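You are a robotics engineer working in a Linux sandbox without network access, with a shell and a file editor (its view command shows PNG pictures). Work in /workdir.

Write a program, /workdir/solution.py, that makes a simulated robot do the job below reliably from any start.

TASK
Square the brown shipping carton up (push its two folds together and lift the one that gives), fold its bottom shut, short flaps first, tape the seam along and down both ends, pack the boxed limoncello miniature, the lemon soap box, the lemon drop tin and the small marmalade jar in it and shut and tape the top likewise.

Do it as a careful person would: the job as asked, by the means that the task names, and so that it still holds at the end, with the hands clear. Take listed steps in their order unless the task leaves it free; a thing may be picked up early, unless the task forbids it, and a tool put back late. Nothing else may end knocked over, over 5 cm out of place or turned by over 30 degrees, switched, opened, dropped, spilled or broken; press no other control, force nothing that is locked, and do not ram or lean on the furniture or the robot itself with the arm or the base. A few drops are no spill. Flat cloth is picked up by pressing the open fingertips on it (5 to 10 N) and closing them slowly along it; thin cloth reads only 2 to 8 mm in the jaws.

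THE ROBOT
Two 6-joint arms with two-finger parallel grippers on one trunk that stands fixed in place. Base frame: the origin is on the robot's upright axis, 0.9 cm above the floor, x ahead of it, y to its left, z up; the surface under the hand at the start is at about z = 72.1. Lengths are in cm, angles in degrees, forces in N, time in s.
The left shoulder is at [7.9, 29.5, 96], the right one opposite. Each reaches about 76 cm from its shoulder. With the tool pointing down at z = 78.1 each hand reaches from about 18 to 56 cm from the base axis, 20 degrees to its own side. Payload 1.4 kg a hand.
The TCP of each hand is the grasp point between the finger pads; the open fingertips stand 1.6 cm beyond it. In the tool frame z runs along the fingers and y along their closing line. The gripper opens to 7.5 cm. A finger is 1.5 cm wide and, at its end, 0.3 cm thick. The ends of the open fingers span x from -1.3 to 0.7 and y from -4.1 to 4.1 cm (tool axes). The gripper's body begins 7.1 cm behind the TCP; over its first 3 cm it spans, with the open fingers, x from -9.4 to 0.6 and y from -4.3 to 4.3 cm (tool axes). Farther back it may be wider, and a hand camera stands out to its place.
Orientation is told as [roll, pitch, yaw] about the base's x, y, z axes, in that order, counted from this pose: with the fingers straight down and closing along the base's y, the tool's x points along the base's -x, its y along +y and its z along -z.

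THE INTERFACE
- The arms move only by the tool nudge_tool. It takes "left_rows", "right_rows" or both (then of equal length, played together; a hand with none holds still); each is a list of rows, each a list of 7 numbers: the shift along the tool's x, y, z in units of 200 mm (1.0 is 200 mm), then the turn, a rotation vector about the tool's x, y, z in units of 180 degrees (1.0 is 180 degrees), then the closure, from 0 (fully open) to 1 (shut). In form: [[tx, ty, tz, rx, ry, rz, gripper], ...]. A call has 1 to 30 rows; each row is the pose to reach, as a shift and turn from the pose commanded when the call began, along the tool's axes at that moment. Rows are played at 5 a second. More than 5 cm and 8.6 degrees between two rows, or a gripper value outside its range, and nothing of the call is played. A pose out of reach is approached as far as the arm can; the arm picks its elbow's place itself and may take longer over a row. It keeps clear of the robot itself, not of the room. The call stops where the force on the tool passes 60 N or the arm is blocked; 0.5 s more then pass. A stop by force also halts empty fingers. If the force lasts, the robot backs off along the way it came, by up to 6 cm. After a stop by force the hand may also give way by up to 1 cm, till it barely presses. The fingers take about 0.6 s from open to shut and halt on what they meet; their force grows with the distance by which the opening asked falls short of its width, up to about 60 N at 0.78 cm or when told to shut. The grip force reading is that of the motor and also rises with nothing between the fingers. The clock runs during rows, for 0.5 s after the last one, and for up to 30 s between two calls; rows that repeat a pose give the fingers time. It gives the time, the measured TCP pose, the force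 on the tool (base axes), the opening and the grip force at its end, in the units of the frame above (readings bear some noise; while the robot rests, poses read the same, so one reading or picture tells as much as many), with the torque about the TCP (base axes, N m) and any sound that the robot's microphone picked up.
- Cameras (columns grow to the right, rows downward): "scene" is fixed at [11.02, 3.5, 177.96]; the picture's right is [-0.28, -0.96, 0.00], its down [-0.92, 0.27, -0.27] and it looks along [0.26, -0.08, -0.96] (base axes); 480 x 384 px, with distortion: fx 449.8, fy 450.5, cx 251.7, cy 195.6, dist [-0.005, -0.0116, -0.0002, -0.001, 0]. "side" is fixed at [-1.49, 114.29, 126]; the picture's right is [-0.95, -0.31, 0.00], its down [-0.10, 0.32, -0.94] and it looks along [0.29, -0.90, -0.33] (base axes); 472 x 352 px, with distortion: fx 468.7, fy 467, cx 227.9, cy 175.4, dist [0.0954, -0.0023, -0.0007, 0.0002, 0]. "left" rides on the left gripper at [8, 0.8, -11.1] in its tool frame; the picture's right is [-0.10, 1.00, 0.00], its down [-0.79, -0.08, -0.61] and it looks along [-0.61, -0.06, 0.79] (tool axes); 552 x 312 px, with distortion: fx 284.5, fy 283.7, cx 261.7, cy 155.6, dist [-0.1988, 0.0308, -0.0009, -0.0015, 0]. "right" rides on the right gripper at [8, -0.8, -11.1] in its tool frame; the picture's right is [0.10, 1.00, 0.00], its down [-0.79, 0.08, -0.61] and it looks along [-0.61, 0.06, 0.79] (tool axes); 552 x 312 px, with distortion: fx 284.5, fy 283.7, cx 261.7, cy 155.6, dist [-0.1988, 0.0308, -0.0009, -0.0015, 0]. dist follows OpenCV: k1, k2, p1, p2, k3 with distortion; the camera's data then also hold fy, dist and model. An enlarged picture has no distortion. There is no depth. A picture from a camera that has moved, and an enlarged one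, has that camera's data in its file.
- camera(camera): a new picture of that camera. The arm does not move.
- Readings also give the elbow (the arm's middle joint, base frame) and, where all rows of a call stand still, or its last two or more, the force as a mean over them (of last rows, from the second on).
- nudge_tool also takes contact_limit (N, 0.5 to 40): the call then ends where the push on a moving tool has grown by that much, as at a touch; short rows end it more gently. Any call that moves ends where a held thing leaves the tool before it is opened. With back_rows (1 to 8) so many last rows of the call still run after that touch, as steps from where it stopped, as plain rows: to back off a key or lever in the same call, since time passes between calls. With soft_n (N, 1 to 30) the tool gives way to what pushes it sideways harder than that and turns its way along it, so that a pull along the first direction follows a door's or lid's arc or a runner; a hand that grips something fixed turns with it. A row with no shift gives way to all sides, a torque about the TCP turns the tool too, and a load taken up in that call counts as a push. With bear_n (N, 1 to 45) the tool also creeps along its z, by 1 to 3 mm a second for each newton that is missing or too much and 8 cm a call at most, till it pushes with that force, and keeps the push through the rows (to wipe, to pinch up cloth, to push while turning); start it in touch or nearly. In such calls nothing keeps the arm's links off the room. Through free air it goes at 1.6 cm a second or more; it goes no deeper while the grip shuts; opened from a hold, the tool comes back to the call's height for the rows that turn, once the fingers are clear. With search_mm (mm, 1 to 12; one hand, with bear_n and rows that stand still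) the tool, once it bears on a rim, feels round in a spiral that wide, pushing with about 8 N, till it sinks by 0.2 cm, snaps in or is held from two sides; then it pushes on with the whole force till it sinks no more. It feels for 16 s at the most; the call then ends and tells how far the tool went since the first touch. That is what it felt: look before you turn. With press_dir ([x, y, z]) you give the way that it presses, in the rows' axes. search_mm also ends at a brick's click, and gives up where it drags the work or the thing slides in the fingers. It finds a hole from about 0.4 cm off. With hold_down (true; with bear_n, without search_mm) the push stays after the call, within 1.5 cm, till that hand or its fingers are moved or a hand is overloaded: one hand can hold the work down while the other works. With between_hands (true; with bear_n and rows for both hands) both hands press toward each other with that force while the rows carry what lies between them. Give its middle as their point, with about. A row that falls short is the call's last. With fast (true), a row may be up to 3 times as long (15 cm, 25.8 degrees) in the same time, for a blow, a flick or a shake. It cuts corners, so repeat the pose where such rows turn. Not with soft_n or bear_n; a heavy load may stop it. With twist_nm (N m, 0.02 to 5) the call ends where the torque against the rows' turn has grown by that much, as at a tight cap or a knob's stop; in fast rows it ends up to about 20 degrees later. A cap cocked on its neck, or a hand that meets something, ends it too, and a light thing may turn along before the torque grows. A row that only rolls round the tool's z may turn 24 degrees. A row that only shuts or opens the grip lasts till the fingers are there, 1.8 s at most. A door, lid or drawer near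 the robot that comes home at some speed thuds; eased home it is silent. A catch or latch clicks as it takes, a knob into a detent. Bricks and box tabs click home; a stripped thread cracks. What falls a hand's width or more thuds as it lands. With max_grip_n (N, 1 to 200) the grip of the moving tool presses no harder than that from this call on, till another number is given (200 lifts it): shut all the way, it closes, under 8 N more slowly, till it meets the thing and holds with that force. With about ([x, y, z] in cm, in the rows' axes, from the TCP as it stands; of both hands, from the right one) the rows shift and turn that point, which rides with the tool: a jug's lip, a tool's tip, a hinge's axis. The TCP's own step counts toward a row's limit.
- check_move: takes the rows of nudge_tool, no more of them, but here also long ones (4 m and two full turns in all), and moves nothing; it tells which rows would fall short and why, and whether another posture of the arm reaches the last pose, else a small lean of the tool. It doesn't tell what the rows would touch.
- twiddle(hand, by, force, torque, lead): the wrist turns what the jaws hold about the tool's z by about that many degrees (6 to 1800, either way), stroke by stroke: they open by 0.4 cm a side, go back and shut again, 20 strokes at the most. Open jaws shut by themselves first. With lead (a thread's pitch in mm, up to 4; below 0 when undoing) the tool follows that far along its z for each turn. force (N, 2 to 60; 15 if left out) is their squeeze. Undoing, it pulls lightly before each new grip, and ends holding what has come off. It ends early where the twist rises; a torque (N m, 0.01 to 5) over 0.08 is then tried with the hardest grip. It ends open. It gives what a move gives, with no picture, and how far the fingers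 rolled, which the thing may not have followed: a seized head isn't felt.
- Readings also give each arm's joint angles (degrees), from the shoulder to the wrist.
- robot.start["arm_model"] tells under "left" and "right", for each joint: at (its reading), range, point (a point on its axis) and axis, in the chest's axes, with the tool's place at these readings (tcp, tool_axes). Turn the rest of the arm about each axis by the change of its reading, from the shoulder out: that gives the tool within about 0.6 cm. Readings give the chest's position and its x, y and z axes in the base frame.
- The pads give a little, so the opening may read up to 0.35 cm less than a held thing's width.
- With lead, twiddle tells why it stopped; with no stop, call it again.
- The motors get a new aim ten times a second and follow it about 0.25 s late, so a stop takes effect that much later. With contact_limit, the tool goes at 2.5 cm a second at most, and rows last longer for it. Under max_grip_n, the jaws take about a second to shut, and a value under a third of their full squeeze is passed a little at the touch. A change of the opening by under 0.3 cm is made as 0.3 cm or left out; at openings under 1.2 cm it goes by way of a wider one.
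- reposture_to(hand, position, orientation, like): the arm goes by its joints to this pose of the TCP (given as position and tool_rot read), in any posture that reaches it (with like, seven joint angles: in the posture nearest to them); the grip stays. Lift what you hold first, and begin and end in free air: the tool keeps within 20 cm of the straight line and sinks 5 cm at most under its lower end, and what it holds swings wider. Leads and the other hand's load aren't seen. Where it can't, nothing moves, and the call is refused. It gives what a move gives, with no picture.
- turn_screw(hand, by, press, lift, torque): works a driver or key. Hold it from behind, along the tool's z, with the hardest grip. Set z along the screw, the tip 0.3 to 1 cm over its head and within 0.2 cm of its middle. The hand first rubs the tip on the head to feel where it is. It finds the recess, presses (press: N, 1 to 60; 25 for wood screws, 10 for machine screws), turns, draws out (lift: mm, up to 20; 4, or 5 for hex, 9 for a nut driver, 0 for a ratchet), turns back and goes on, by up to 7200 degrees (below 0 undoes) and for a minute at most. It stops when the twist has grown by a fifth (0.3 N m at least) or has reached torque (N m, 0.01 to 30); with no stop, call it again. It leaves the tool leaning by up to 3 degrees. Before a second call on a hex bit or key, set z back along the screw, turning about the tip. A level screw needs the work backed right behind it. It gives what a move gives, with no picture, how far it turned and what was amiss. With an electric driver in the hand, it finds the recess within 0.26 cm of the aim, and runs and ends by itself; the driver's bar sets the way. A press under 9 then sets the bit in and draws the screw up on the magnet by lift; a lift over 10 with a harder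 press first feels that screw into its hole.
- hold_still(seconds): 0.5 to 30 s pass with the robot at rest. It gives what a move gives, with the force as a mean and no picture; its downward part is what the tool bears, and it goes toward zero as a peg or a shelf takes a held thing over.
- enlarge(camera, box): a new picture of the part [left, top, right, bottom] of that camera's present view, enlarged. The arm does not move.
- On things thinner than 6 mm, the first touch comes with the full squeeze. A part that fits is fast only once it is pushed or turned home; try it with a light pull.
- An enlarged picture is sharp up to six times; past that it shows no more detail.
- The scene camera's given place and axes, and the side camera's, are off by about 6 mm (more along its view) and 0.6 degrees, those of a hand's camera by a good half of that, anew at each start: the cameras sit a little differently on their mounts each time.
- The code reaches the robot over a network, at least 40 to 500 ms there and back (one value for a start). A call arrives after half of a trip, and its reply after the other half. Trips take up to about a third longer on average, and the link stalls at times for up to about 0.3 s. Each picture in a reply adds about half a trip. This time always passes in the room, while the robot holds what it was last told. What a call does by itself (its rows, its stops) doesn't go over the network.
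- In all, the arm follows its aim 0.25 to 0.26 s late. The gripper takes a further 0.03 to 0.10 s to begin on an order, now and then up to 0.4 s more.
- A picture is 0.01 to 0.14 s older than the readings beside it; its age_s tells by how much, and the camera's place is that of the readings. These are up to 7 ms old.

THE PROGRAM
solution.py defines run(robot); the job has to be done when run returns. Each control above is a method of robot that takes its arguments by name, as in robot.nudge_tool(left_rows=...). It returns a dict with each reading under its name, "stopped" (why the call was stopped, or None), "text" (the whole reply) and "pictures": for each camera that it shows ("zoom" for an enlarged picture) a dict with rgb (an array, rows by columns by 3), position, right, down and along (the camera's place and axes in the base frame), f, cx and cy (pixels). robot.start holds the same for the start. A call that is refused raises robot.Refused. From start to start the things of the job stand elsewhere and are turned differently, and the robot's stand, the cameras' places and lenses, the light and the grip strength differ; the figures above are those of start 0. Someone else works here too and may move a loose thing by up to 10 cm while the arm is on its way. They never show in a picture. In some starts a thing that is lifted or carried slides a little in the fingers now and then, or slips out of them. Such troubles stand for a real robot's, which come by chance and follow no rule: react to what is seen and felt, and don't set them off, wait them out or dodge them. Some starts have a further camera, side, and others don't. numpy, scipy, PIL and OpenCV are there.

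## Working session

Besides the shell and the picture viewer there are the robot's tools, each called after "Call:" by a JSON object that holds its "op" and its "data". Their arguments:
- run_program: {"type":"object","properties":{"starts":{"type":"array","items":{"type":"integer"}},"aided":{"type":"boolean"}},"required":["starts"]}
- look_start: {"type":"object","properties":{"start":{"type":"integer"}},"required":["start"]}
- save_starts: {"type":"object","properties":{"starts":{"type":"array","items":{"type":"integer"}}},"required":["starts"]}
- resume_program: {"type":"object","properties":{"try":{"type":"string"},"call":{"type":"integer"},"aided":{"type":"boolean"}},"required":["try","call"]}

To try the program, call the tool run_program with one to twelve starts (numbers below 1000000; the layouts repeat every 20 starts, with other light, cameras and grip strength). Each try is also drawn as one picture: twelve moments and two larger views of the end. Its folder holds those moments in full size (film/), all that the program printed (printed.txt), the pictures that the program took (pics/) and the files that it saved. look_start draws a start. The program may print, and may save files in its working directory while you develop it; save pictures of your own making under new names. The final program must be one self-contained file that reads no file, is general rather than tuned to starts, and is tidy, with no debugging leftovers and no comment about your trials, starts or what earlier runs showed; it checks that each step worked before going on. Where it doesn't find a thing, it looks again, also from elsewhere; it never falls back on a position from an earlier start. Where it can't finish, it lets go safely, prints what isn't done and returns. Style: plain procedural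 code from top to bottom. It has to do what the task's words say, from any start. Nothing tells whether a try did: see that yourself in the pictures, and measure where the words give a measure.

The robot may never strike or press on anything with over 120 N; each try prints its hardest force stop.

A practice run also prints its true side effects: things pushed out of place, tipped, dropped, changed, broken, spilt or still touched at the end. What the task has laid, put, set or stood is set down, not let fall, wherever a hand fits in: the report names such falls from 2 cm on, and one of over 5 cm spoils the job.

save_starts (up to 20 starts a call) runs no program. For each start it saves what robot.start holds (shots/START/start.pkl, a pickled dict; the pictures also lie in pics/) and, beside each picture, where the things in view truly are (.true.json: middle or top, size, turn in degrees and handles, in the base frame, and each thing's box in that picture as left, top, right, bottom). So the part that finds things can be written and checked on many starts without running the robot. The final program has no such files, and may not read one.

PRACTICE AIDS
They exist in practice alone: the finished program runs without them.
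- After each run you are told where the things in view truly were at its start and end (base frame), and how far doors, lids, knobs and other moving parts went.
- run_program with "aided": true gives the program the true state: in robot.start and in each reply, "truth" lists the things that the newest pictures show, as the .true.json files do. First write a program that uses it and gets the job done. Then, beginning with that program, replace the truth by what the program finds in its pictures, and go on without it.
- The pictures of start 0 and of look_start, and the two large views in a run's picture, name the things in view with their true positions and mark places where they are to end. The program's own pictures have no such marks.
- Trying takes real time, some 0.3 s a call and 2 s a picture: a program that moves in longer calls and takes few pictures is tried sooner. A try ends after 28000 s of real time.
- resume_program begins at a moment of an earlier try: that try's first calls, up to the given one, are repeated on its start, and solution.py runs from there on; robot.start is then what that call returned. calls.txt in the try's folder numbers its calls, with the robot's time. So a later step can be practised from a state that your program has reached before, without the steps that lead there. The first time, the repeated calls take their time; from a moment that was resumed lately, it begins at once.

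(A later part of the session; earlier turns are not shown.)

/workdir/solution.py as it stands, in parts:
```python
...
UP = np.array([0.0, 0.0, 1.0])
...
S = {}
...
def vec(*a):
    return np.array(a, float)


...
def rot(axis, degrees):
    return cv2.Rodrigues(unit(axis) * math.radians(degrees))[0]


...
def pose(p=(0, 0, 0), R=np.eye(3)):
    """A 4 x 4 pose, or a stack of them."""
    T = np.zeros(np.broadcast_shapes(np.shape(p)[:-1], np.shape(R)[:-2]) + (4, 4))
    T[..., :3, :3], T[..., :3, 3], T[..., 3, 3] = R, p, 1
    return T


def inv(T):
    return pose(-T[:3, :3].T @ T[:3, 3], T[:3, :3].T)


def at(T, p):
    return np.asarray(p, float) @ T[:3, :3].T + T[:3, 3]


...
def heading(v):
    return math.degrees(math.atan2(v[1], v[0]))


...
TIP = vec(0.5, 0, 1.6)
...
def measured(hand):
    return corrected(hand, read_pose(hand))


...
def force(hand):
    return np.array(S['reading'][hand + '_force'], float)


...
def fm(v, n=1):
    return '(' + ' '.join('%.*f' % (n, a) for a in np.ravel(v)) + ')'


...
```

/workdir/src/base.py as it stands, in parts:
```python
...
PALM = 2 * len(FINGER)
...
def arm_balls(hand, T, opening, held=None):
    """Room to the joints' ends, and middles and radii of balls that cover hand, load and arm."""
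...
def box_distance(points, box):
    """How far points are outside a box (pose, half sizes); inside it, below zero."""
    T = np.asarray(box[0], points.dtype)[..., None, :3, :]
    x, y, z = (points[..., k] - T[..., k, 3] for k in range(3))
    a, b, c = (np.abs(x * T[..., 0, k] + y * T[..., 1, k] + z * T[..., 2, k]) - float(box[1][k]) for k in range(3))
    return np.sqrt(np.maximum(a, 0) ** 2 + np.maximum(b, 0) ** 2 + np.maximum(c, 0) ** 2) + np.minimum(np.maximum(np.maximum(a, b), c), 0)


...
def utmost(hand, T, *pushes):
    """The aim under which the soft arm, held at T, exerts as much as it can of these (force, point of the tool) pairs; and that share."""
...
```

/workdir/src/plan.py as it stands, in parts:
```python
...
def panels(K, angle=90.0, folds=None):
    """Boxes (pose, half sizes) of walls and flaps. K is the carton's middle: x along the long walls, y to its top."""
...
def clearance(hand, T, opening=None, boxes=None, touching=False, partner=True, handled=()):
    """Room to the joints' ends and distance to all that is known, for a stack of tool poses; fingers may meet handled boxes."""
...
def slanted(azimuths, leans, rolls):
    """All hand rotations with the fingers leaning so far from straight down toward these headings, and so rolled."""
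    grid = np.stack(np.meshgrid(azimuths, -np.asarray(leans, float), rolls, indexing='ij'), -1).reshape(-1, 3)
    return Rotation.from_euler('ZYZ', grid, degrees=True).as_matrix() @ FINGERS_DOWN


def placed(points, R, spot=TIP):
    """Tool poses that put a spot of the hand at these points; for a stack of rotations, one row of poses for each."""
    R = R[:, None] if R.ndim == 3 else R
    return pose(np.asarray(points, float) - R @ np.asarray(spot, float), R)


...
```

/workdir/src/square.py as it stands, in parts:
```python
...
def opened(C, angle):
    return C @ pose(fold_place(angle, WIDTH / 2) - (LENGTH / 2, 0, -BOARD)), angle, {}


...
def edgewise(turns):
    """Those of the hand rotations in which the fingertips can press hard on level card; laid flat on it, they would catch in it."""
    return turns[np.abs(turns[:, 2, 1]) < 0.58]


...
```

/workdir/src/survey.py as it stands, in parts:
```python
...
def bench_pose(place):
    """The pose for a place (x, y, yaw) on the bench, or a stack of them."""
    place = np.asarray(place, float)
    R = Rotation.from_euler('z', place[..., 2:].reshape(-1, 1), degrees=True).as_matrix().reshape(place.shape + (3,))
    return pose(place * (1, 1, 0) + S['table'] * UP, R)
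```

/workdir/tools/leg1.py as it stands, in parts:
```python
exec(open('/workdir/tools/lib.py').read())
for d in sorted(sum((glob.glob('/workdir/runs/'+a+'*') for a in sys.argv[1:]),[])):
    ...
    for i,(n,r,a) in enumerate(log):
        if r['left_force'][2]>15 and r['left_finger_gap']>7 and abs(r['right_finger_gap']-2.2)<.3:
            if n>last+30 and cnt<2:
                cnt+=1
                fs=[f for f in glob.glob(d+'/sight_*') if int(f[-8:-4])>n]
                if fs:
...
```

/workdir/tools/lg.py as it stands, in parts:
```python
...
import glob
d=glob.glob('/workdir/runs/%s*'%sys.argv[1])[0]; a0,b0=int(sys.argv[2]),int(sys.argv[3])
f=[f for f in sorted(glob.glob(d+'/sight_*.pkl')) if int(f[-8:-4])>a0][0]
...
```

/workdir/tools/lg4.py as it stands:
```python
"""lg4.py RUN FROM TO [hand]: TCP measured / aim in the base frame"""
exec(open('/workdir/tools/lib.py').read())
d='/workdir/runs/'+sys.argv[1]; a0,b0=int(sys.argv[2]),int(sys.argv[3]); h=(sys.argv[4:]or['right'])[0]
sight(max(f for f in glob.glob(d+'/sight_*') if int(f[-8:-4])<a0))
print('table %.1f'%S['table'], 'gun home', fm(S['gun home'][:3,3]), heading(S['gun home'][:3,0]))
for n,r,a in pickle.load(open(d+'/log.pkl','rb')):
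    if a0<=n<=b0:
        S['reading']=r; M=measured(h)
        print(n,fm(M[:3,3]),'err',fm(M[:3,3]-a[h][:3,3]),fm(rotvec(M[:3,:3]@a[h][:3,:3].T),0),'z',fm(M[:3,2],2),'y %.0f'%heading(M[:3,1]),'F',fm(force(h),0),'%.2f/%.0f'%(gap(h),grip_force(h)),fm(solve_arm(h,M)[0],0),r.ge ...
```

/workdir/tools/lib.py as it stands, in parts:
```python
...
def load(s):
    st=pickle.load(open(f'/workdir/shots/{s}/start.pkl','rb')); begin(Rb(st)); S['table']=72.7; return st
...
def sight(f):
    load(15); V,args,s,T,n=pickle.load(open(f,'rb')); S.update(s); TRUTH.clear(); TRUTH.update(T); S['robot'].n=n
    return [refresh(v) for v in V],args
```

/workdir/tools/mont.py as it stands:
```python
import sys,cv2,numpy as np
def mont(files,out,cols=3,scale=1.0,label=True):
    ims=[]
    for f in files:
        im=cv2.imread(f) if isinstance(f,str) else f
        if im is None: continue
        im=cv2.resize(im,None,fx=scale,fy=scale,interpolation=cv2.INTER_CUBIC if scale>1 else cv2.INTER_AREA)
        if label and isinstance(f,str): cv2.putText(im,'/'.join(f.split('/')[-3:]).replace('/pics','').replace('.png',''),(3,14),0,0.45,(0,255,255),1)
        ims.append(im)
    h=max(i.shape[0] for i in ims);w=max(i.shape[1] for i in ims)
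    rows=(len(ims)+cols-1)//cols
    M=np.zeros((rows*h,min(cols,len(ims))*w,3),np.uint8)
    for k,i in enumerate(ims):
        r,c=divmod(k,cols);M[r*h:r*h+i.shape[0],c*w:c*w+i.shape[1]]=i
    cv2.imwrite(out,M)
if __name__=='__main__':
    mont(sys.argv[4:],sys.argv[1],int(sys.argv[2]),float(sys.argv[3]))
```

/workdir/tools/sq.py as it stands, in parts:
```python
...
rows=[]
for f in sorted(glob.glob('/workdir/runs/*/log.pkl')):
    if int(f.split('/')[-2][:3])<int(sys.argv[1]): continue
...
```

View /workdir/runs/107_start118/film.png

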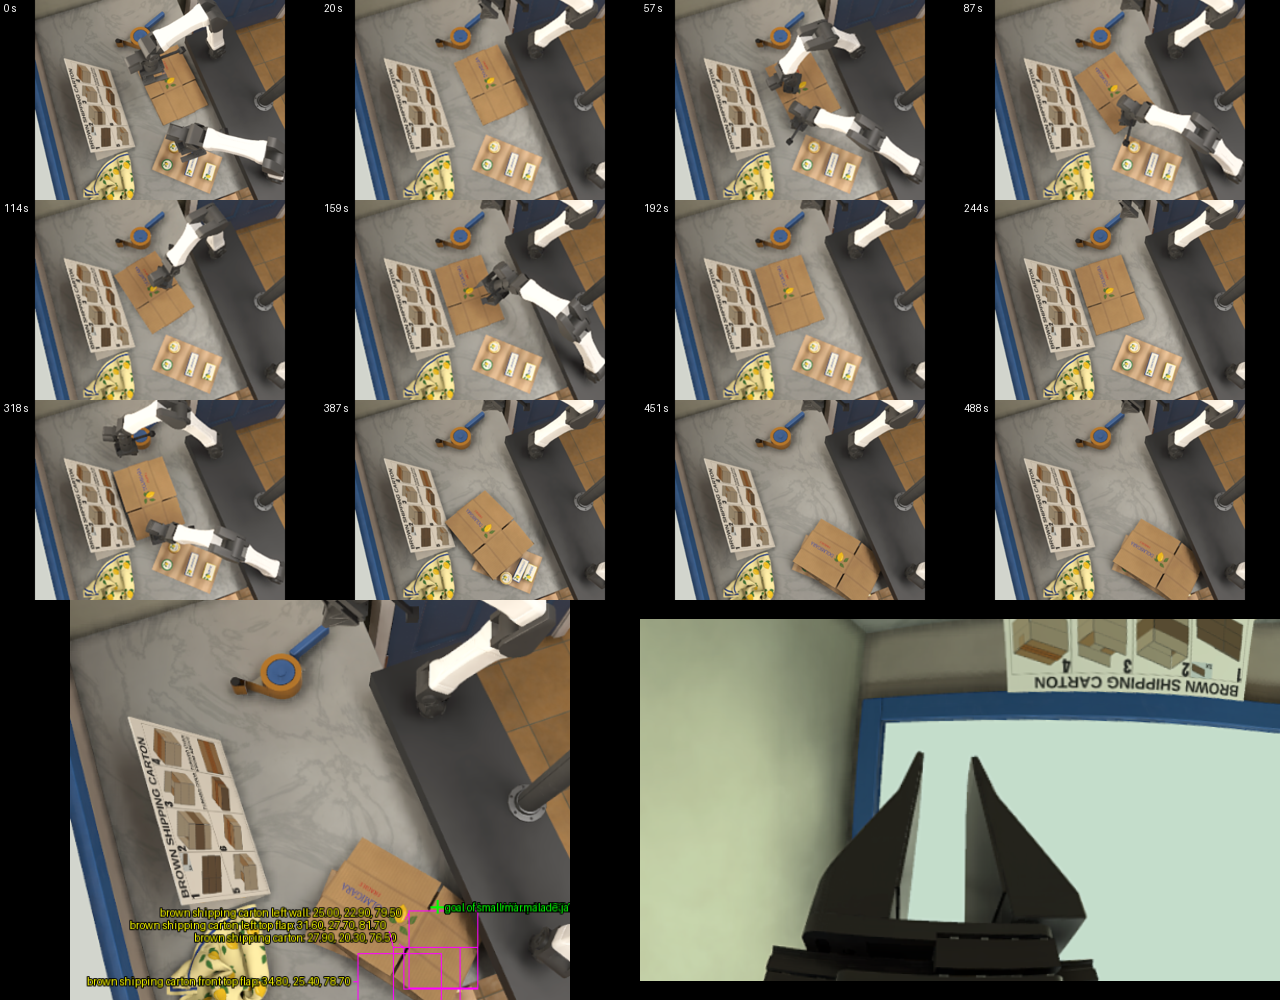

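```bash
cd /workdir && python3 tools/lg4.py 107_start118 173 186 left | cut -c1-140; python3 tools/lg4.py 107_start118 173 186 right | cut -c1-140; ls -d runs/*_start18 | tail -2; grep "squaring\|push_folds\|overbend" runs/099_start18/log.txt runs/099_start18/printed.txt 2>/dev/null | cut -c1-150; grep -n "def utmost" -B1 -A34 src/base.py; grep -n "def gripping" -A5 src/handle.py
```

```text
table 71.9 gun home (36.2 -55.9 71.9) 20.799999999939192
173 (26.8 -16.4 81.6) err (0.2 0.1 0.3) (-0 0 0) z (-0.27 -0.32 -0.91) y -14 F (0 1 2) 0.00/38 (61 61 50 59 67 -39) 
174 (29.7 -17.6 78.0) err (0.1 -0.1 0.2) (-0 1 -0) z (0.49 -0.02 -0.87) y -24 F (-2 6 2) 0.00/39 (75 73 41 56 118 -39) 
175 (31.7 -17.5 73.5) err (3.7 -3.4 8.3) (-5 -12 -1) z (0.48 -0.01 -0.87) y -24 F (-1 1 17) 0.00/38 (72 82 34 54 117 -41) 
176 (31.7 -17.5 73.5) err (3.7 -3.4 8.3) (-5 -12 -1) z (0.48 -0.01 -0.87) y -24 F (-2 2 18) 0.00/38 (72 82 34 54 117 -41) 
178 (31.6 -18.3 73.3) err (2.6 0.6 5.0) (2 -8 2) z (0.49 -0.04 -0.87) y -23 F (0 1 12) 0.00/39 (73 81 35 52 117 -41) 
180 (31.6 -18.3 73.3) err (2.6 0.6 5.0) (2 -8 2) z (0.49 -0.04 -0.87) y -23 F (-1 2 12) 0.00/39 (73 81 35 52 117 -41) 
182 (31.9 -18.0 73.2) err (3.9 -3.8 8.0) (-6 -12 -1) z (0.48 -0.03 -0.87) y -23 F (-1 4 16) 0.00/39 (72 81 35 52 117 -41) 
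184 (29.7 -17.6 77.5) err (0.1 -0.0 -0.4) (-0 0 -0) z (0.49 -0.01 -0.87) y -24 F (2 -6 -1) 0.00/39 (75 74 40 56 118 -39) 
186 (29.4 -16.8 76.1) err (-0.1 0.2 -0.3) (1 -0 -0) z (0.44 -0.00 -0.90) y -19 F (-2 8 0) 0.00/38 (74 74 42 56 115 -35) 
table 71.9 gun home (36.2 -55.9 71.9) 20.799999999939192
173 (28.4 -40.3 118.5) err (0.1 0.1 -0.1) (-0 0 0) z (0.69 -0.32 -0.65) y 65 F (0 -0 0) 0.00/36 (-24 -25 85 70 90 0) 
174 (28.4 -40.3 118.5) err (0.1 0.1 -0.1) (-0 0 0) z (0.69 -0.32 -0.65) y 65 F (-1 -1 -1) 0.00/36 (-24 -25 85 70 90 0) 
175 (28.4 -40.3 118.5) err (0.1 0.1 -0.1) (-0 0 0) z (0.69 -0.32 -0.65) y 65 F (-0 0 -1) 0.00/36 (-24 -25 85 70 90 0) 
176 (43.5 -44.7 74.8) err (-0.2 0.0 0.1) (-0 0 0) z (0.01 0.64 -0.77) y 108 F (-3 2 0) 0.00/35 (-31 73 50 79 56 -51) 
178 (44.1 -18.6 80.7) err (0.5 -0.3 0.4) (-0 -1 -0) z (0.00 0.66 -0.75) y 110 F (1 -1 1) 0.00/35 (2 45 91 42 49 -13) 
180 (44.1 -18.6 80.7) err (0.5 -0.3 0.4) (-0 -1 -0) z (0.00 0.66 -0.75) y 110 F (0 -0 0) 0.00/36 (2 45 91 42 49 -13) 
182 (44.0 -30.4 85.3) err (-0.0 0.1 0.3) (0 -0 -0) z (0.02 0.64 -0.76) y 108 F (-4 1 -0) 0.00/35 (-14 45 78 67 51 -31) 
184 (43.9 -34.3 88.3) err (-0.0 0.2 0.2) (0 -0 -0) z (0.02 0.65 -0.76) y 108 F (-2 1 1) 0.00/36 (-19 47 69 79 52 -37) 
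186 (43.9 -34.3 88.3) err (-0.0 0.2 0.2) (0 -0 -0) z (0.02 0.65 -0.76) y 108 F (-1 2 0) 0.00/36 (-19 47 69 79 52 -37) 
runs/080_start18
runs/099_start18
runs/099_start18/log.txt:   squaring place (42 -16 -104) 3.2 room 0.7; now (30 -19 -86) -14.4
runs/099_start18/log.txt:   squaring place (42 -16 -104) 3.2 room 0.7; now (41 -17 -101) 2.1
runs/099_start18/log.txt:   squaring place (42 -18 -104) 3.7 room 1.0; now (41 -18 -101) 2.3
runs/099_start18/log.txt:   squaring place (42 -18 -104) 3.7 room 1.0; now (42 -18 -103) 2.3
runs/099_start18/log.txt:   squaring place (42 -18 -104) 3.8 room 1.0; now (42 -18 -104) 3.8
runs/099_start18/log.txt:[153] push_folds: (41 -23 -104) a36  sh0.71 | a35 
runs/099_start18/log.txt:[164] overbend: (43 -17 -101) a84  sh0.77 | a84 
runs/099_start18/log.txt:[174] overbend: (43 -16 -99) a89  sh0.80 | a89 
257-
258:def utmost(hand, T, *pushes):
259-    """The aim under which the soft arm, held at T, exerts as much as it can of these (force, point of the tool) pairs; and that share."""
260-    q = solve_arm(hand, T)[0]
261-    give = np.degrees(sum(jacobian(hand, q, point) @ push for push, point in pushes) / JOINT_STIFFNESS)
262-    whole = np.linalg.norm([give[..., 1:4].sum(-1), np.abs(give[..., 0]) + np.abs(give[..., 4]), give[..., 5]], axis=0)
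263-    share = MOST_GIVE / np.maximum(np.maximum(whole, 1.3 * np.abs(give).max(-1)), MOST_GIVE)
264-    while True:
265-        aim = within_range(hand, q + share[..., None] * give)
266-        too_much = (share > 0) & ~reachable(hand, aim)
267-        if not too_much.any():
268-            return aim, share
269-        share = np.maximum(share - 0.1 * too_much, 0)
270-
271-
272-def pressing(hand, T, *pushes):
273-    return utmost(hand, T, *pushes)[0]
274-
275-
276-def note(reply):
277-    """Keeps the readings of a reply."""
278-    if 'left_position' in reply:
279-        S['reading'] = reply
280-    S['heard'] = S.get('heard', '') + str(reply.get('heard') or '')
281-    return reply
282-
283-
284-def read_pose(hand):
285-    r = S['reading']
286-    turn = Rotation.from_euler('xyz', r[hand + '_tool_rot'], degrees=True).as_matrix()
287-    return pose(r[hand + '_position'], turn @ FINGERS_DOWN)
288-
289-
290-def measured(hand):
291-    return corrected(hand, read_pose(hand))
292-
194:def gripping(turns, push):
195-    """Those of the hand rotations in which the pads, and not the smooth edge of the fingers, meet what is pushed this way."""
196-    return turns[np.abs(turns[:, :, 0] @ push + 0.17) < 0.25]
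197-
198-
199-def lay_carton():
```

```bash
cd /workdir && ls runs/106_start109/pics | grep png | head -8; python3 tools/mont.py /tmp/a.png 2 1.2 $(ls runs/106_start109/pics/*left.png | tail -1) $(ls runs/106_start109/pics/*zoom.png | sed -n '2p;3p'); grep -n "^TIP\|^FINGER\b\|^FINGER =" -A1 src/base.py | cut -c1-200; grep -n "pin" runs/099_start18/solution.py | grep -i "slanted\|PIN =" | cut -c1-200
```

```text
197_zoom.png
201_left.png
204_zoom.png
205_right.png
206_zoom.png
208_zoom.png
209_right.png
210_zoom.png
110:TIP = vec(0.5, 0, 1.6)
111-SAG = vec(0, 2.5, 0.3, 4.5, 3, 0)
--
152:FINGER = np.array([(0.45, 1.4, 0.2), (0.3, 0, 0.3), (-1, 0, 0.3), (-1.8, -0.9, 0.4), (0.1, -1.8, 0.55), (-2.6, -1.8, 0.55), (-0.1, -2.8, 0.7),
153-                   (-3.6, -2.8, 0.7), (-0.3, -3.8, 0.9), (-2.3, -3.8, 0.9), (-4.6, -3.8, 0.9), (-6.3, -5, 1), (-0.5, -6, 1.2), (-3, -6, 1.2),
1231:    spots, turns, paths, bonus = grid_of((-8, -2, 4, 10, 15), (-9, -3, 3, 9), 0.8), gripping(slanted(range(0, 360, 20), (10, 20, 30, 40, 50), range(0, 360, 20)), -UP), {}, {}
1304:    pushes = placed(points, gripping(slanted(range(90, 271, 15), (10, 20, 30, 40), range(0, 360, 15)), vec(-1, 0, 0)))
```

View /tmp/a.png

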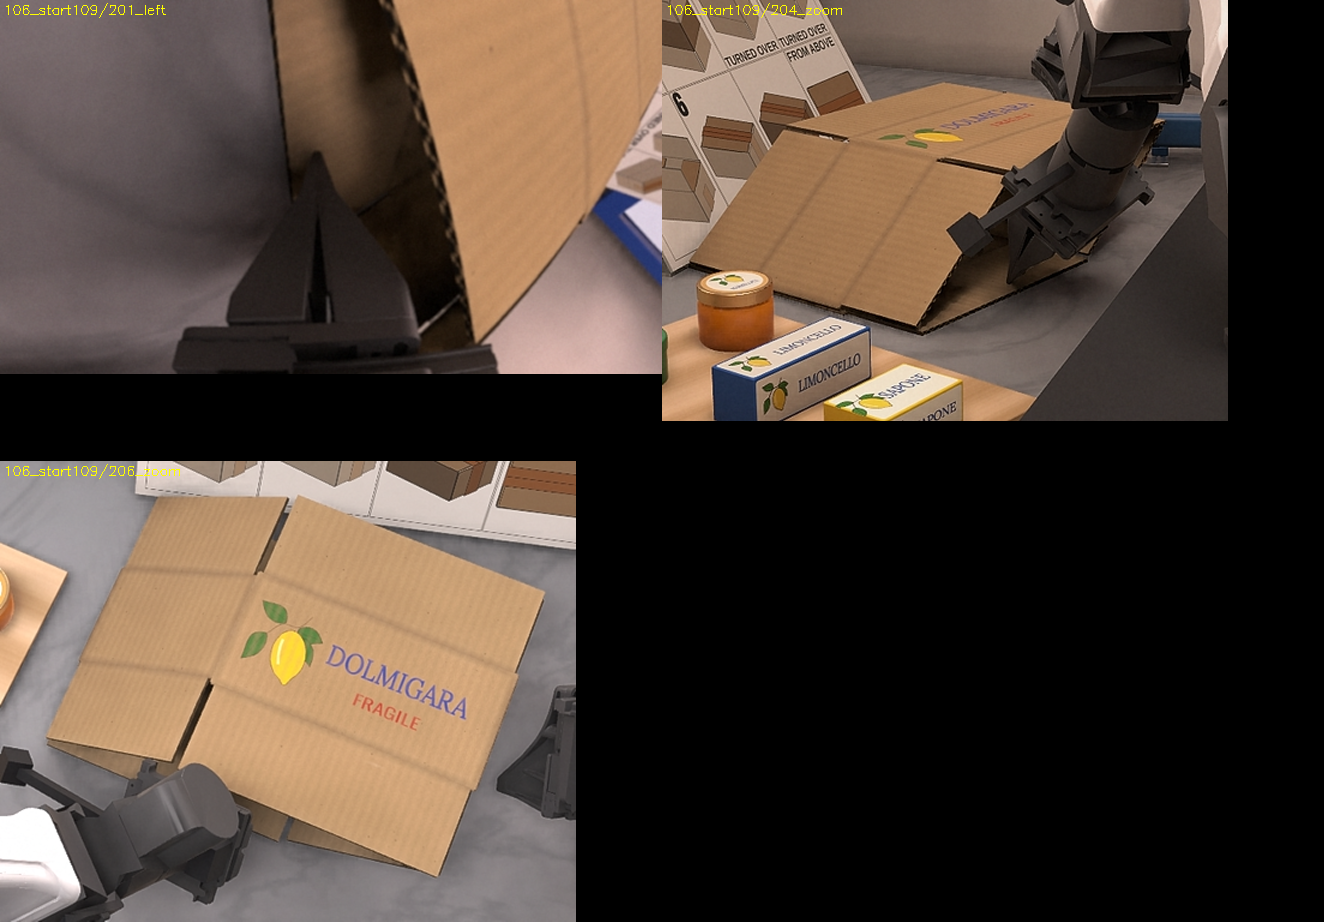

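```bash
cd /workdir && grep -n "def squaring_hands" -A8 runs/099_start18/solution.py | cut -c1-200; grep -n "def overbend" -A16 runs/099_start18/solution.py | cut -c1-200 | tail -11; cat > tools/ob.py <<'E'
"""overbend statistics"""
exec(open('/workdir/tools/lib.py').read())
import re
for d in sorted(x for p in sys.argv[1:] for x in glob.glob('/workdir/runs/%s*'%p)):
    try: txt=open(d+'/log.txt').read(); L=pickle.load(open(d+'/log.pkl','rb'))
    except Exception: continue
    ev=[(int(m[1]),m[2],*map(float,m.groups()[2:])) for m in re.finditer(r'\[(\d+)\] (push_folds|overbend|take_stock): \((\S+) (\S+) (\S+)\) a(\d+)',txt)]
    for e0,e1 in zip(ev,ev[1:]):
        if e1[1]!='overbend' or e0[5]>60: continue
        sight(min(glob.glob(d+'/sight_*')))
        C=pose(vec(e0[2],e0[3],S['table']),rot(UP,e0[4]))@pose((-7.5*math.cos(math.radians(e0[5])),0,0))
        D=inv(C)@pose(vec(e1[2],e1[3],S['table']),rot(UP,e1[4]))@pose((-7.5*math.cos(math.radians(e1[5])),0,0)); o=[]
        for n,r,a in L:
            if e0[0]<n<e1[0] and r['left_force'][2]>9:
                S['reading']=r; M=inv(C)@measured('left'); o.append((at(M,TIP),force('left')[2],M[2,:3],(inv(C)@measured('right'))[0,:3]))
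        if o: print(d[14:].replace('start',''),'a%d yaw %d'%(e0[5],e0[4]),'pin',fm(o[0][0]),fm(o[-2][0]-o[0][0]),'F %.0f %.0f'%(o[0][1],o[-2][1]),'n',fm(o[0][2][:2],2),'r',fm(o[1][3],1),'moved',fm([*D[:2,3],heading(D[:3,0])],0),'a%d'%e1[5])
E
python3 tools/ob.py 099 104 105 107
```

```text
1196:def squaring_hands(C):
1197-    """How well the hands can square the carton here, and their rotations: to stop the left fold, push the right one, pin a flap."""
1198-    jobs = (('left', placed([(-11, -1, 0), (-13.2, -1, 0)], pushers(15)), (24, 0, -7), ()),
1199-            ('right', placed([(25, -1, 0.5), (27.8, -1, 0), fold_place(45), fold_place(90)], pushers(-4)), (-24, 0, 0), ()),
1200-            ('left', pinning(), (0, 0, 0), (28, 135)))
1201-    merit, turns = [], []
1202-    for hand, paths, push, angles in jobs:
1203-        bonus = 8 * (utmost(hand, C @ paths[:, 0], (C[:3, :3] @ push, TIP))[1] - 1) if any(push) else 0
1204-        boxes = boxes_but('carton') + [box for angle in angles for box in panels(*opened(C, angle)).values()]
1304-    pushes = placed(points, gripping(slanted(range(90, 271, 15), (10, 20, 30, 40), range(0, 360, 15)), vec(-1, 0, 0)))
1305-    pair = choose_pair({'left': C @ pinning().repeat(len(angles), 1), 'right': C @ pushes}, {'left': 0, 'right': -pushes[:, 0, 0, 2]},
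1306-                       opening=0.1, touching=True, **surroundings(states, ['right', 'back']))
1307-    pin, way = pair['left'][0], pair['right']
1308-    thrusts = [C[:3, :3] @ rot((0, -1, 0), a) @ UP * np.clip(a - rest, 0, 54) / 6 for a, rest in zip(angles, np.repeat((now, 85), (9, 3)))]
1309-    travel('left', pin @ pose((0, 0, -5)), 0.1)
1310-    move(speed=4, left=[shifted(pin, 1.2 * UP), pin, pressing('left', pin, (-17 * UP, TIP))])
1311-    travel('right', shifted(way[0], 2 * C[:3, 0]), 0.1)
1312-    for part, wait in ((slice(9), 6), (slice(9, None), 0)):
1313-        move(speed=7, wait=wait, right=[pressing('right', T, (thrust, TIP)) for T, thrust in zip(way[part], thrusts[part])],
1314-             left=[pressing('left', pin, (-thrust * (1, 1, 0) - 17 * UP, TIP)) for thrust in thrusts[part]])
099_10 a35 yaw -114 pin (1.0 -10.7 0.2) (0.4 0.1 0.2) F 12 10 n (-0.41 0.70) r (0.2 -0.7 -0.6) moved (-0 1 -0) a85
099_14 a37 yaw -112 pin (0.9 -11.2 0.2) (0.9 0.1 0.2) F 15 10 n (-0.41 0.70) r (0.1 -0.8 -0.6) moved (-1 -1 7) a83
099_16 a37 yaw -116 pin (1.2 -11.0 0.5) (-0.1 0.0 -0.0) F 10 11 n (-0.41 0.71) r (0.2 -0.8 -0.6) moved (-0 -0 1) a84
099_19 a30 yaw -117 pin (1.9 -11.0 0.5) (0.3 0.0 0.1) F 11 9 n (-0.42 0.70) r (0.2 -0.7 -0.6) moved (2 -0 -0) a89
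099_3 a36 yaw -112 pin (1.0 -10.7 0.4) (0.0 0.0 0.0) F 10 10 n (-0.41 0.71) r (0.2 -0.8 -0.6) moved (0 1 6) a91
099_4 a38 yaw -107 pin (1.0 -10.6 0.4) (0.0 -0.0 0.0) F 12 11 n (-0.41 0.70) r (-0.1 -0.8 -0.6) moved (0 0 0) a86
104_104 a38 yaw -114 pin (0.8 -11.4 0.2) (0.5 0.1 0.2) F 13 12 n (-0.57 0.57) r (0.3 -0.7 -0.6) moved (0 -0 1) a86
104_105 a31 yaw -110 pin (1.2 -10.7 0.4) (0.2 -0.0 0.1) F 12 11 n (-0.58 0.57) r (0.3 -0.7 -0.6) moved (0 0 -0) a85
104_106 a37 yaw -109 pin (0.8 -11.3 0.2) (0.0 -0.0 -0.0) F 11 12 n (-0.57 0.58) r (-0.1 -0.8 -0.6) moved (-1 -0 7) a83
104_108 a31 yaw -99 pin (0.5 -11.5 -0.1) (0.9 -0.1 0.2) F 16 14 n (-0.57 0.57) r (0.1 -0.8 -0.6) moved (-0 0 -0) a85
104_111 a39 yaw -114 pin (1.3 -11.1 0.2) (0.7 0.3 0.1) F 17 12 n (-0.58 0.57) r (0.2 -0.7 -0.6) moved (0 1 1) a85
104_117 a50 yaw -82 pin (1.1 -11.1 0.5) (0.8 -0.2 -0.1) F 20 18 n (0.16 0.54) r (0.3 -0.7 -0.6) moved (0 1 1) a85
104_119 a38 yaw -109 pin (1.4 -10.9 0.5) (0.4 0.1 0.3) F 15 13 n (-0.59 0.57) r (-0.1 -0.8 -0.6) moved (-0 0 -0) a85
105_103 a35 yaw -116 pin (0.8 -11.5 0.2) (3.2 -0.7 0.1) F 21 14 n (-0.62 0.52) r (0.2 -0.7 -0.6) moved (-0 0 2) a85
105_108 a31 yaw -100 pin (0.5 -11.5 0.1) (0.5 -0.1 0.1) F 18 18 n (0.09 0.55) r (0.3 -0.7 -0.6) moved (-0 -0 0) a85
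105_109 a39 yaw -108 pin (0.7 -10.9 0.2) (0.0 -0.0 -0.1) F 22 18 n (-0.45 0.53) r (0.3 -0.7 -0.6) moved (-4 1 4) a31
105_109 a31 yaw -104 pin (1.0 -11.3 0.4) (0.6 0.4 -0.2) F 18 15 n (0.08 0.56) r (0.3 -0.7 -0.6) moved (-6 1 16) a43
105_109 a43 yaw -88 pin (1.3 -11.5 0.7) (0.8 0.1 -0.2) F 19 15 n (0.19 0.53) r (0.3 -0.7 -0.6) moved (-7 -2 36) a42
105_109 a42 yaw -52 pin (0.9 -11.3 0.6) (2.5 -1.6 -0.0) F 18 13 n (-0.64 0.51) r (0.4 -0.9 -0.3) moved (-1 2 -10) a83
105_110 a31 yaw -121 pin (0.1 -11.4 -0.1) (1.9 0.0 0.1) F 25 17 n (-0.62 0.51) r (0.1 -0.8 -0.6) moved (-2 0 -0) a79
105_112 a31 yaw -121 pin (0.8 -11.9 -0.5) (2.2 -0.3 0.3) F 17 11 n (-0.61 0.50) r (0.1 -1.0 -0.1) moved (0 -0 -0) a86
105_117 a37 yaw -111 pin (0.6 -11.8 -0.0) (0.4 -0.0 0.0) F 22 19 n (-0.43 0.53) r (0.2 -0.7 -0.6) moved (0 -1 1) a85
107_103 a37 yaw -105 pin (0.8 -11.3 0.2) (0.6 -0.3 -0.0) F 20 18 n (-0.45 0.52) r (0.3 -0.7 -0.6) moved (-9 1 9) a39
107_103 a39 yaw -96 pin (1.1 -11.7 0.2) (1.1 -0.1 0.2) F 22 15 n (-0.62 0.51) r (0.1 -0.8 -0.6) moved (1 -0 -0) a86
107_107 a37 yaw -113 pin (1.6 -11.9 -0.0) (0.4 -0.0 0.2) F 22 20 n (-0.62 0.51) r (0.2 -0.8 -0.6) moved (-0 -0 0) a85
107_108 a31 yaw -106 pin (0.2 -11.9 -0.2) (0.6 0.0 0.1) F 21 20 n (-0.62 0.51) r (0.3 -0.7 -0.6) moved (-0 -1 0) a85
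107_109 a38 yaw -108 pin (0.6 -11.4 0.1) (-0.3 0.2 -0.1) F 20 18 n (-0.45 0.53) r (0.3 -0.7 -0.6) moved (-5 -0 6) a28
107_109 a28 yaw -102 pin (1.1 -10.8 0.3) (0.7 0.1 0.2) F 20 20 n (0.19 0.53) r (0.4 -0.8 -0.5) moved (1 1 -1) a85
107_110 a36 yaw -113 pin (0.7 -11.8 -0.3) (0.7 0.1 0.1) F 22 18 n (-0.61 0.51) r (0.1 -0.8 -0.6) moved (0 -0 0) a85
107_112 a32 yaw -111 pin (0.8 -11.4 0.0) (1.1 0.2 0.3) F 15 12 n (-0.62 0.51) r (-0.0 -1.0 0.1) moved (0 0 -0) a86
107_113 a34 yaw -102 pin (1.0 -11.4 -0.3) (0.8 0.3 0.6) F 19 9 n (-0.61 0.52) r (0.3 -0.8 -0.6) moved (1 -0 0) a87
107_114 a33 yaw -110 pin (0.6 -11.9 -0.2) (0.5 -0.1 0.1) F 19 20 n (-0.62 0.51) r (0.2 -0.8 -0.6) moved (1 -1 -0) a85
107_115 a34 yaw -112 pin (1.6 -11.8 0.1) (0.6 0.2 0.3) F 22 19 n (-0.63 0.51) r (0.1 -0.8 -0.6) moved (0 -0 1) a87
107_116 a35 yaw -112 pin (1.1 -11.2 0.1) (0.7 0.2 0.3) F 22 13 n (-0.62 0.52) r (0.2 -0.8 -0.6) moved (0 -0 1) a85
107_117 a32 yaw -119 pin (-0.1 -11.0 -0.0) (0.6 0.0 0.0) F 25 19 n (-0.61 0.52) r (-0.0 -0.8 -0.6) moved (-1 1 1) a84
107_118 a29 yaw -91 pin (0.8 -11.4 0.3) (0.9 -0.1 -0.3) F 17 12 n (0.17 0.45) r (0.2 -0.7 -0.6) moved (-20 -6 21) a21
```

```bash
cd /workdir && for s in 103 109; do n=$(grep -m1 "push_folds" runs/107_start$s/log.txt | sed 's/\[\([0-9]*\)\].*/\1/'); python3 tools/lg4.py 107_start$s $((n+3)) $((n+9)) right | cut -c1-130 | grep -v "118\.\|^table"; echo; done; python3 tools/mont.py /tmp/a.png 3 0.9 $(ls runs/106_start109/pics/*right.png | sed -n '2,7p')
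```

```text
128 (38.7 -44.7 77.4) err (0.0 -0.1 0.2) (-0 0 0) z (0.32 0.55 -0.77) y 112 F (-2 3 2) 0.00/46 (-37 43 99 43 51 -54) 
129 (44.7 -20.5 81.7) err (0.8 -0.9 0.5) (-1 -2 -1) z (0.31 0.57 -0.76) y 113 F (-0 -3 1) 0.00/45 (1 30 113 15 56 -7) 
130 (44.7 -20.5 81.7) err (0.8 -0.9 0.5) (-1 -2 -1) z (0.31 0.57 -0.76) y 113 F (0 -2 2) 0.00/45 (1 30 113 15 56 -7) 
131 (42.2 -31.5 85.7) err (-0.0 0.1 -0.1) (-0 0 0) z (0.32 0.55 -0.77) y 112 F (3 -2 0) 0.00/46 (-16 24 109 36 51 -27) 
132 (41.0 -35.4 88.3) err (-0.2 0.0 -0.5) (-0 0 -0) z (0.32 0.55 -0.77) y 112 F (0 1 -1) 0.00/45 (-23 23 103 48 51 -35) 
133 (41.0 -35.4 88.3) err (-0.2 0.0 -0.5) (-0 0 -0) z (0.32 0.55 -0.77) y 112 F (0 1 -1) 0.00/45 (-23 23 103 48 51 -35) 
134 (41.0 -35.4 88.3) err (-0.2 0.0 -0.5) (-0 0 -0) z (0.32 0.55 -0.77) y 112 F (0 1 -2) 0.00/45 (-23 23 103 48 51 -35) 

145 (36.8 -38.4 76.8) err (0.1 -0.2 0.3) (-1 -0 -0) z (0.35 0.53 -0.77) y 109 F (0 0 1) 0.00/40 (-30 33 119 25 51 -42) 
146 (53.8 -18.5 86.7) err (10.6 -4.7 6.2) (-6 -25 -9) z (0.69 0.42 -0.59) y 111 F (10 -10 7) 0.00/39 (7 26 115 -12 70 2) 
147 (53.8 -18.5 86.7) err (10.6 -4.7 6.2) (-6 -25 -9) z (0.69 0.42 -0.59) y 111 F (10 -11 8) 0.00/40 (7 26 115 -12 70 2) 
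148 (43.5 -28.0 85.1) err (2.7 -2.6 0.3) (-6 -6 -3) z (0.45 0.44 -0.78) y 108 F (4 -5 -1) 0.00/40 (-9 18 120 16 60 -13) 
149 (39.5 -29.4 87.5) err (0.0 -0.2 -0.4) (-1 0 -0) z (0.34 0.53 -0.78) y 109 F (-0 0 -1) 0.00/40 (-14 15 118 33 53 -21) 
150 (39.5 -29.4 87.5) err (0.0 -0.2 -0.4) (-1 0 -0) z (0.34 0.53 -0.78) y 109 F (0 0 -1) 0.00/40 (-14 15 118 33 53 -21) 
151 (39.5 -29.4 87.5) err (0.0 -0.2 -0.4) (-1 0 -0) z (0.34 0.53 -0.77) y 109 F (0 0 -1) 0.00/39 (-14 15 118 33 53 -21) 
```

View /tmp/a.png

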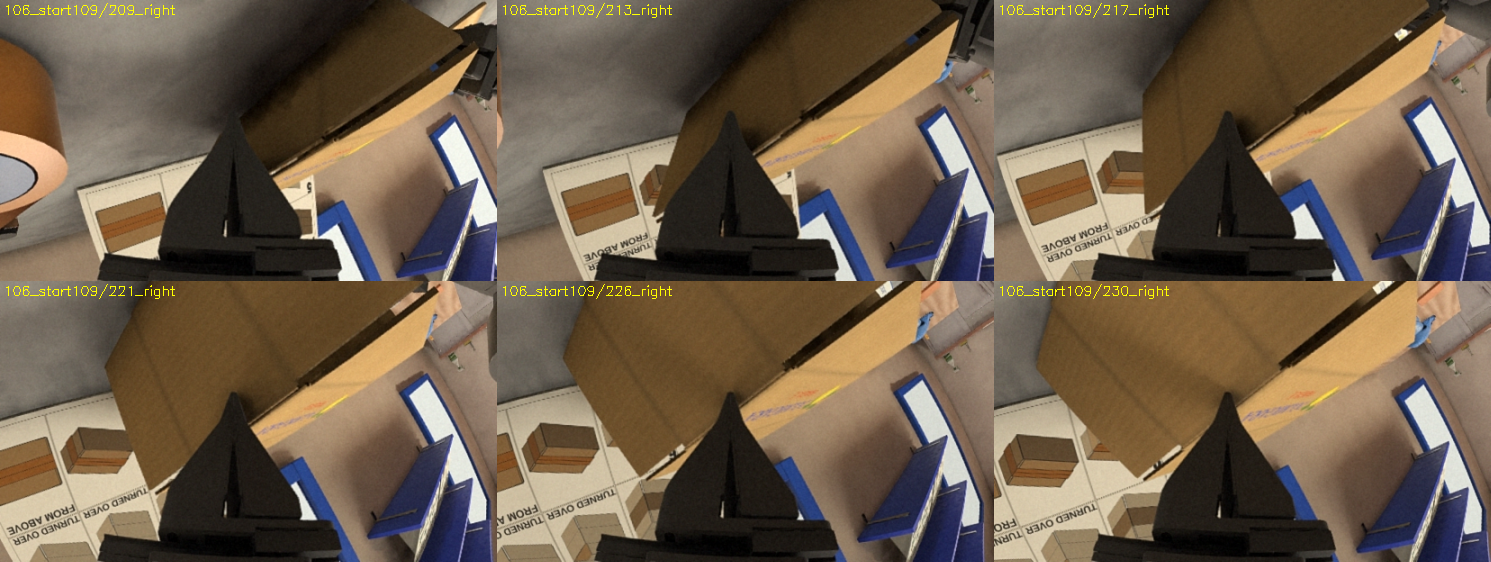

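```bash
cd /workdir && sed -n 150,180p src/base.py | cut -c1-190; cat > /tmp/q.py <<'E'
exec(open('/workdir/tools/lib.py').read())
import re
for run in ('107_start103','107_start109','107_start118','105_start109','107_start107','104_start104','099_start14','105_start108','105_start117'):
    d='/workdir/runs/'+run; txt=open(d+'/log.txt').read(); L=pickle.load(open(d+'/log.pkl','rb'))
    e0=[(int(m[1]),m[2],*map(float,m.groups()[2:])) for m in re.finditer(r'\[(\d+)\] (push_folds): \((\S+) (\S+) (\S+)\) a(\d+)',txt)][-1]
    sight(min(glob.glob(d+'/sight_*')))
    C=pose(vec(e0[2],e0[3],S['table']),rot(UP,e0[4]))@pose((-7.5*math.cos(math.radians(e0[5])),0,0))
    n,r,a=next(x for x in L if x[0]>e0[0] and x[1]['left_force'][2]>9); S['reading']=r; M=measured('left')
    _,mid,rad=arm_balls('left',M,0.1); o=[]
    for ang in (e0[5],50,70,90,135):
        P=panels(*opened(C,ang)); dd={k:box_distance(mid,b)-rad for k,b in P.items() if k[0] in('back','left','right')}
        k=min(dd,key=lambda k:dd[k].min()); o.append('%s%.1f#%d'%(k[0][0],dd[k].min(),dd[k].argmin()))
    print(run,*o,'PALM',PALM)
E
python3 /tmp/q.py
```

```text
FINGER = np.array([(0.45, 1.4, 0.2), (0.3, 0, 0.3), (-1, 0, 0.3), (-1.8, -0.9, 0.4), (0.1, -1.8, 0.55), (-2.6, -1.8, 0.55), (-0.1, -2.8, 0.7),
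                   (-3.6, -2.8, 0.7), (-0.3, -3.8, 0.9), (-2.3, -3.8, 0.9), (-4.6, -3.8, 0.9), (-6.3, -5, 1), (-0.5, -6, 1.2), (-3, -6, 1.2),
                   (-5.6, -6, 1.2), (-8.2, -6.2, 1.2)])
PALM = 2 * len(FINGER)


def hand_balls(hand, opening):
    """Balls (tool frame, with radius) that cover the hand: the fingers from their tips on, then from PALM on the rest."""
    balls = [(x, s * (opening / 2 + 0.8 * r), z, r) for x, z, r in FINGER for s in (1, -1)]
    balls += [(x, y, -7.8, 1.2) for x in (-0.5, -4.4, -8.3) for y in (-3.4, 0, 3.4)]
    balls += [(-4.4, 0, -10.5, 3.1), (-4.4, 0, -13.5, 3.1), (-8, 0, -9.8, 1.6)]
    balls += [(x, 0.8 * SIDE[hand], -12.4, r) for x, r in ((1, 0.9), (3.5, 0.9), (6, 0.9), (9, 2.0))]
    return np.array(balls)


def arm_balls(hand, T, opening, held=None):
    """Room to the joints' ends, and middles and radii of balls that cover hand, load and arm."""
    _, room, points = solve_arm(hand, T)
    local = hand_balls(hand, opening)
    if held is not None:
        local = np.vstack([local, held])
    middles = local[:, :3] @ np.swapaxes(T[..., :3, :3], -1, -2) + T[..., None, :3, 3]
    return room, np.concatenate([middles, ARM_CHAIN @ points], -2), np.r_[local[:, 3], ARM_RADII]


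def ball_distances(a, b):
    return np.sqrt(np.abs((a ** 2).sum(-1)[..., None] + (b ** 2).sum(-1)[..., None, :] - 2 * a @ np.swapaxes(b, -1, -2).copy()))


107_start103 b0.9#37 l0.1#34 b1.5#40 b2.1#40 b0.3#37 PALM 32
107_start109 b0.9#37 l0.3#34 b1.6#40 b2.3#40 b0.4#37 PALM 32
107_start118 b0.8#24 b1.0#34 b0.7#47 b0.6#47 r0.2#34 PALM 32
105_start109 b0.4#37 l-0.3#34 b1.2#40 b1.9#40 b-0.1#37 PALM 32
107_start107 b1.9#22 b1.6#40 b2.0#40 b2.5#40 r1.8#20 PALM 32
104_start104 b2.0#22 b1.7#40 b2.2#40 b2.8#40 b1.8#37 PALM 32
099_start14 l1.9#34 l1.5#34 l3.7#47 l2.8#47 b2.2#34 PALM 32
105_start108 b1.1#34 b1.6#34 l2.1#47 b2.1#47 r0.9#34 PALM 32
105_start117 b1.2#37 l0.7#34 b1.9#40 b2.6#40 b0.8#37 PALM 32
```

```bash
cd /workdir && cat > /tmp/q.py <<'E'
exec(open('/workdir/tools/lib.py').read())
sight(min(glob.glob('/workdir/runs/107_start118/sight_*')))
R=edgewise(slanted(range(10, 131, 10), range(25, 61, 5), range(-180, 180, 10))); G=np.stack(np.meshgrid(range(10, 131, 10), range(25, 61, 5), range(-180, 180, 10),indexing='ij'),-1).reshape(-1,3)[np.abs(slanted(range(10, 131, 10), range(25, 61, 5), range(-180, 180, 10))[:,2,1])<0.58]
for place in ((44,-16.5,-91),(42,-18,-98),(42,-18,-104),(45,-12,-108),(44,-30,-108),(46,-14,-116)):
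    C=bench_pose(vec(*place)); o=[]
    boxes=[b for a in (30,40,50,60,75,90,105,120,135) for b in panels(*opened(C,a)).values()]
    for x in (-3,1,4,7):
        P=C@placed([(x,-10.8,0.3)],R); sh=utmost('left',P[:,0],(-12*UP,TIP))[1]
        room,free=clearance('left',P[:,0],0.1,boxes,True,False); m=np.minimum(np.minimum(free,room/6),2)+4*(sh-1); k=m.argmax()
        o.append('x%d %.1f/%.0f/%.2f %s'%(x,free[k],room[k],sh[k],fm(G[k],0)))
    print(place,*o)
E
python3 /tmp/q.py
```

```text
(44, -16.5, -91) x-3 0.3/28/1.00 (90 35 -100) x1 0.1/53/1.00 (60 40 -60) x4 -0.3/2/1.00 (80 35 -90) x7 -0.6/13/1.00 (60 35 -80)
(42, -18, -98) x-3 -0.6/7/1.00 (110 35 -100) x1 -0.4/62/1.00 (50 35 -60) x4 -1.0/61/1.00 (40 40 -50) x7 -1.1/46/1.00 (40 40 -40)
(42, -18, -104) x-3 -0.3/58/1.00 (50 45 -50) x1 -0.4/65/1.00 (50 35 -60) x4 -1.0/64/1.00 (40 40 -50) x7 -1.1/58/1.00 (40 40 -40)
(45, -12, -108) x-3 0.5/48/1.00 (80 35 -100) x1 0.1/57/1.00 (60 45 -50) x4 0.1/49/1.00 (50 50 -40) x7 -0.4/52/1.00 (40 50 -40)
(44, -30, -108) x-3 0.4/55/1.00 (50 55 -40) x1 0.1/51/1.00 (40 60 -40) x4 -0.3/36/1.00 (40 55 -40) x7 -0.4/14/1.00 (40 50 -40)
(46, -14, -116) x-3 1.0/39/1.00 (100 40 -120) x1 0.8/37/1.00 (60 55 -40) x4 0.7/40/1.00 (50 55 -40) x7 0.1/34/1.00 (40 60 -40)
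```

```bash
cd /workdir && cat > /tmp/q.py <<'E'
exec(open('/workdir/tools/lib.py').read())
sight(min(glob.glob('/workdir/runs/107_start118/sight_*')))
g=(range(0, 111, 10), range(30, 71, 5), range(-130, 131, 10)); R0=slanted(*g); G0=np.stack(np.meshgrid(*g,indexing='ij'),-1).reshape(-1,3)
for place in ((44,-16.5,-91),(42,-18,-98),(42,-18,-104),(45,-12,-108),(44,-30,-108),(46,-14,-116)):
    C=bench_pose(vec(*place))
    boxes=[b for a in (30,40,50,60,75,90,105,120,135) for b in panels(*opened(C,a)).values()]
    for lim in (0.58,0.72):
      o=[]; ok=np.abs(R0[:,2,1])<lim; R=R0[ok]; G=G0[ok]
      for x in (-5,-2,1):
        P=C@placed([(x,-11.0,0.3)],R); sh=utmost('left',P[:,0],(-11*UP,TIP))[1]
        room,free=clearance('left',P[:,0],0.1,boxes,True,False); m=np.minimum(np.minimum(free,room/6),2)+4*(sh-1); k=m.argmax()
        _,mid,rad=arm_balls('left',P[k,0],0.1); cc=min((box_distance(mid,b)-rad)[8:].min() for b in boxes)
        o.append('x%d %.1f(c%.1f)/%.2f %s'%(x,free[k],cc,sh[k],fm(G[k],0)))
      print(place,lim,*o)
E
python3 /tmp/q.py; grep -n "def pinning" -A3 runs/099_start18/solution.py | tail -2
```

```text
(44, -16.5, -91) 0.58 x-5 0.5(c0.5)/1.00 (110 40 -120) x-2 0.3(c0.3)/1.00 (90 35 -100) x1 0.2(c0.2)/1.00 (60 40 -60)
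(44, -16.5, -91) 0.72 x-5 0.5(c0.5)/1.00 (110 40 -120) x-2 0.3(c0.3)/1.00 (90 35 -100) x1 0.2(c0.2)/1.00 (60 40 -60)
(42, -18, -98) 0.58 x-5 -0.5(c-0.5)/1.00 (110 30 -120) x-2 -0.5(c-0.5)/1.00 (50 35 -60) x1 -0.4(c-0.4)/1.00 (50 35 -60)
(42, -18, -98) 0.72 x-5 -0.5(c-0.5)/1.00 (110 30 -120) x-2 -0.5(c-0.5)/1.00 (50 35 -60) x1 -0.4(c-0.4)/1.00 (50 35 -60)
(42, -18, -104) 0.58 x-5 -0.4(c-0.3)/1.00 (80 30 -90) x-2 -0.1(c-0.1)/1.00 (50 40 -60) x1 -0.3(c-0.3)/1.00 (50 40 -50)
(42, -18, -104) 0.72 x-5 -0.4(c-0.3)/1.00 (80 30 -90) x-2 -0.1(c-0.1)/1.00 (50 40 -60) x1 -0.3(c-0.3)/1.00 (50 40 -50)
(45, -12, -108) 0.58 x-5 0.5(c0.3)/1.00 (100 35 -120) x-2 0.9(c0.6)/1.00 (50 55 -40) x1 0.3(c0.3)/1.00 (60 45 -50)
(45, -12, -108) 0.72 x-5 0.9(c0.5)/1.00 (100 40 -110) x-2 1.1(c0.9)/1.00 (70 40 -90) x1 0.9(c0.9)/1.00 (60 45 -60)
(44, -30, -108) 0.58 x-5 0.5(c0.3)/1.00 (90 35 -110) x-2 0.4(c0.4)/1.00 (70 35 -90) x1 0.2(c0.2)/1.00 (60 40 -60)
(44, -30, -108) 0.72 x-5 0.5(c0.3)/1.00 (90 35 -110) x-2 0.6(c0.6)/1.00 (70 40 -70) x1 0.2(c0.2)/1.00 (60 40 -60)
(46, -14, -116) 0.58 x-5 1.2(c0.7)/1.00 (90 40 -120) x-2 1.0(c0.6)/1.00 (60 55 -40) x1 1.0(c0.7)/1.00 (60 55 -40)
(46, -14, -116) 0.72 x-5 1.4(c0.6)/1.00 (80 50 -70) x-2 1.7(c1.1)/1.00 (60 55 -50) x1 1.6(c0.9)/1.00 (110 50 60)
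1193-    return placed([PIN], slanted(range(0, 91, 10), (35, 45, 55), range(-105, 106, 15)))
1194-
```

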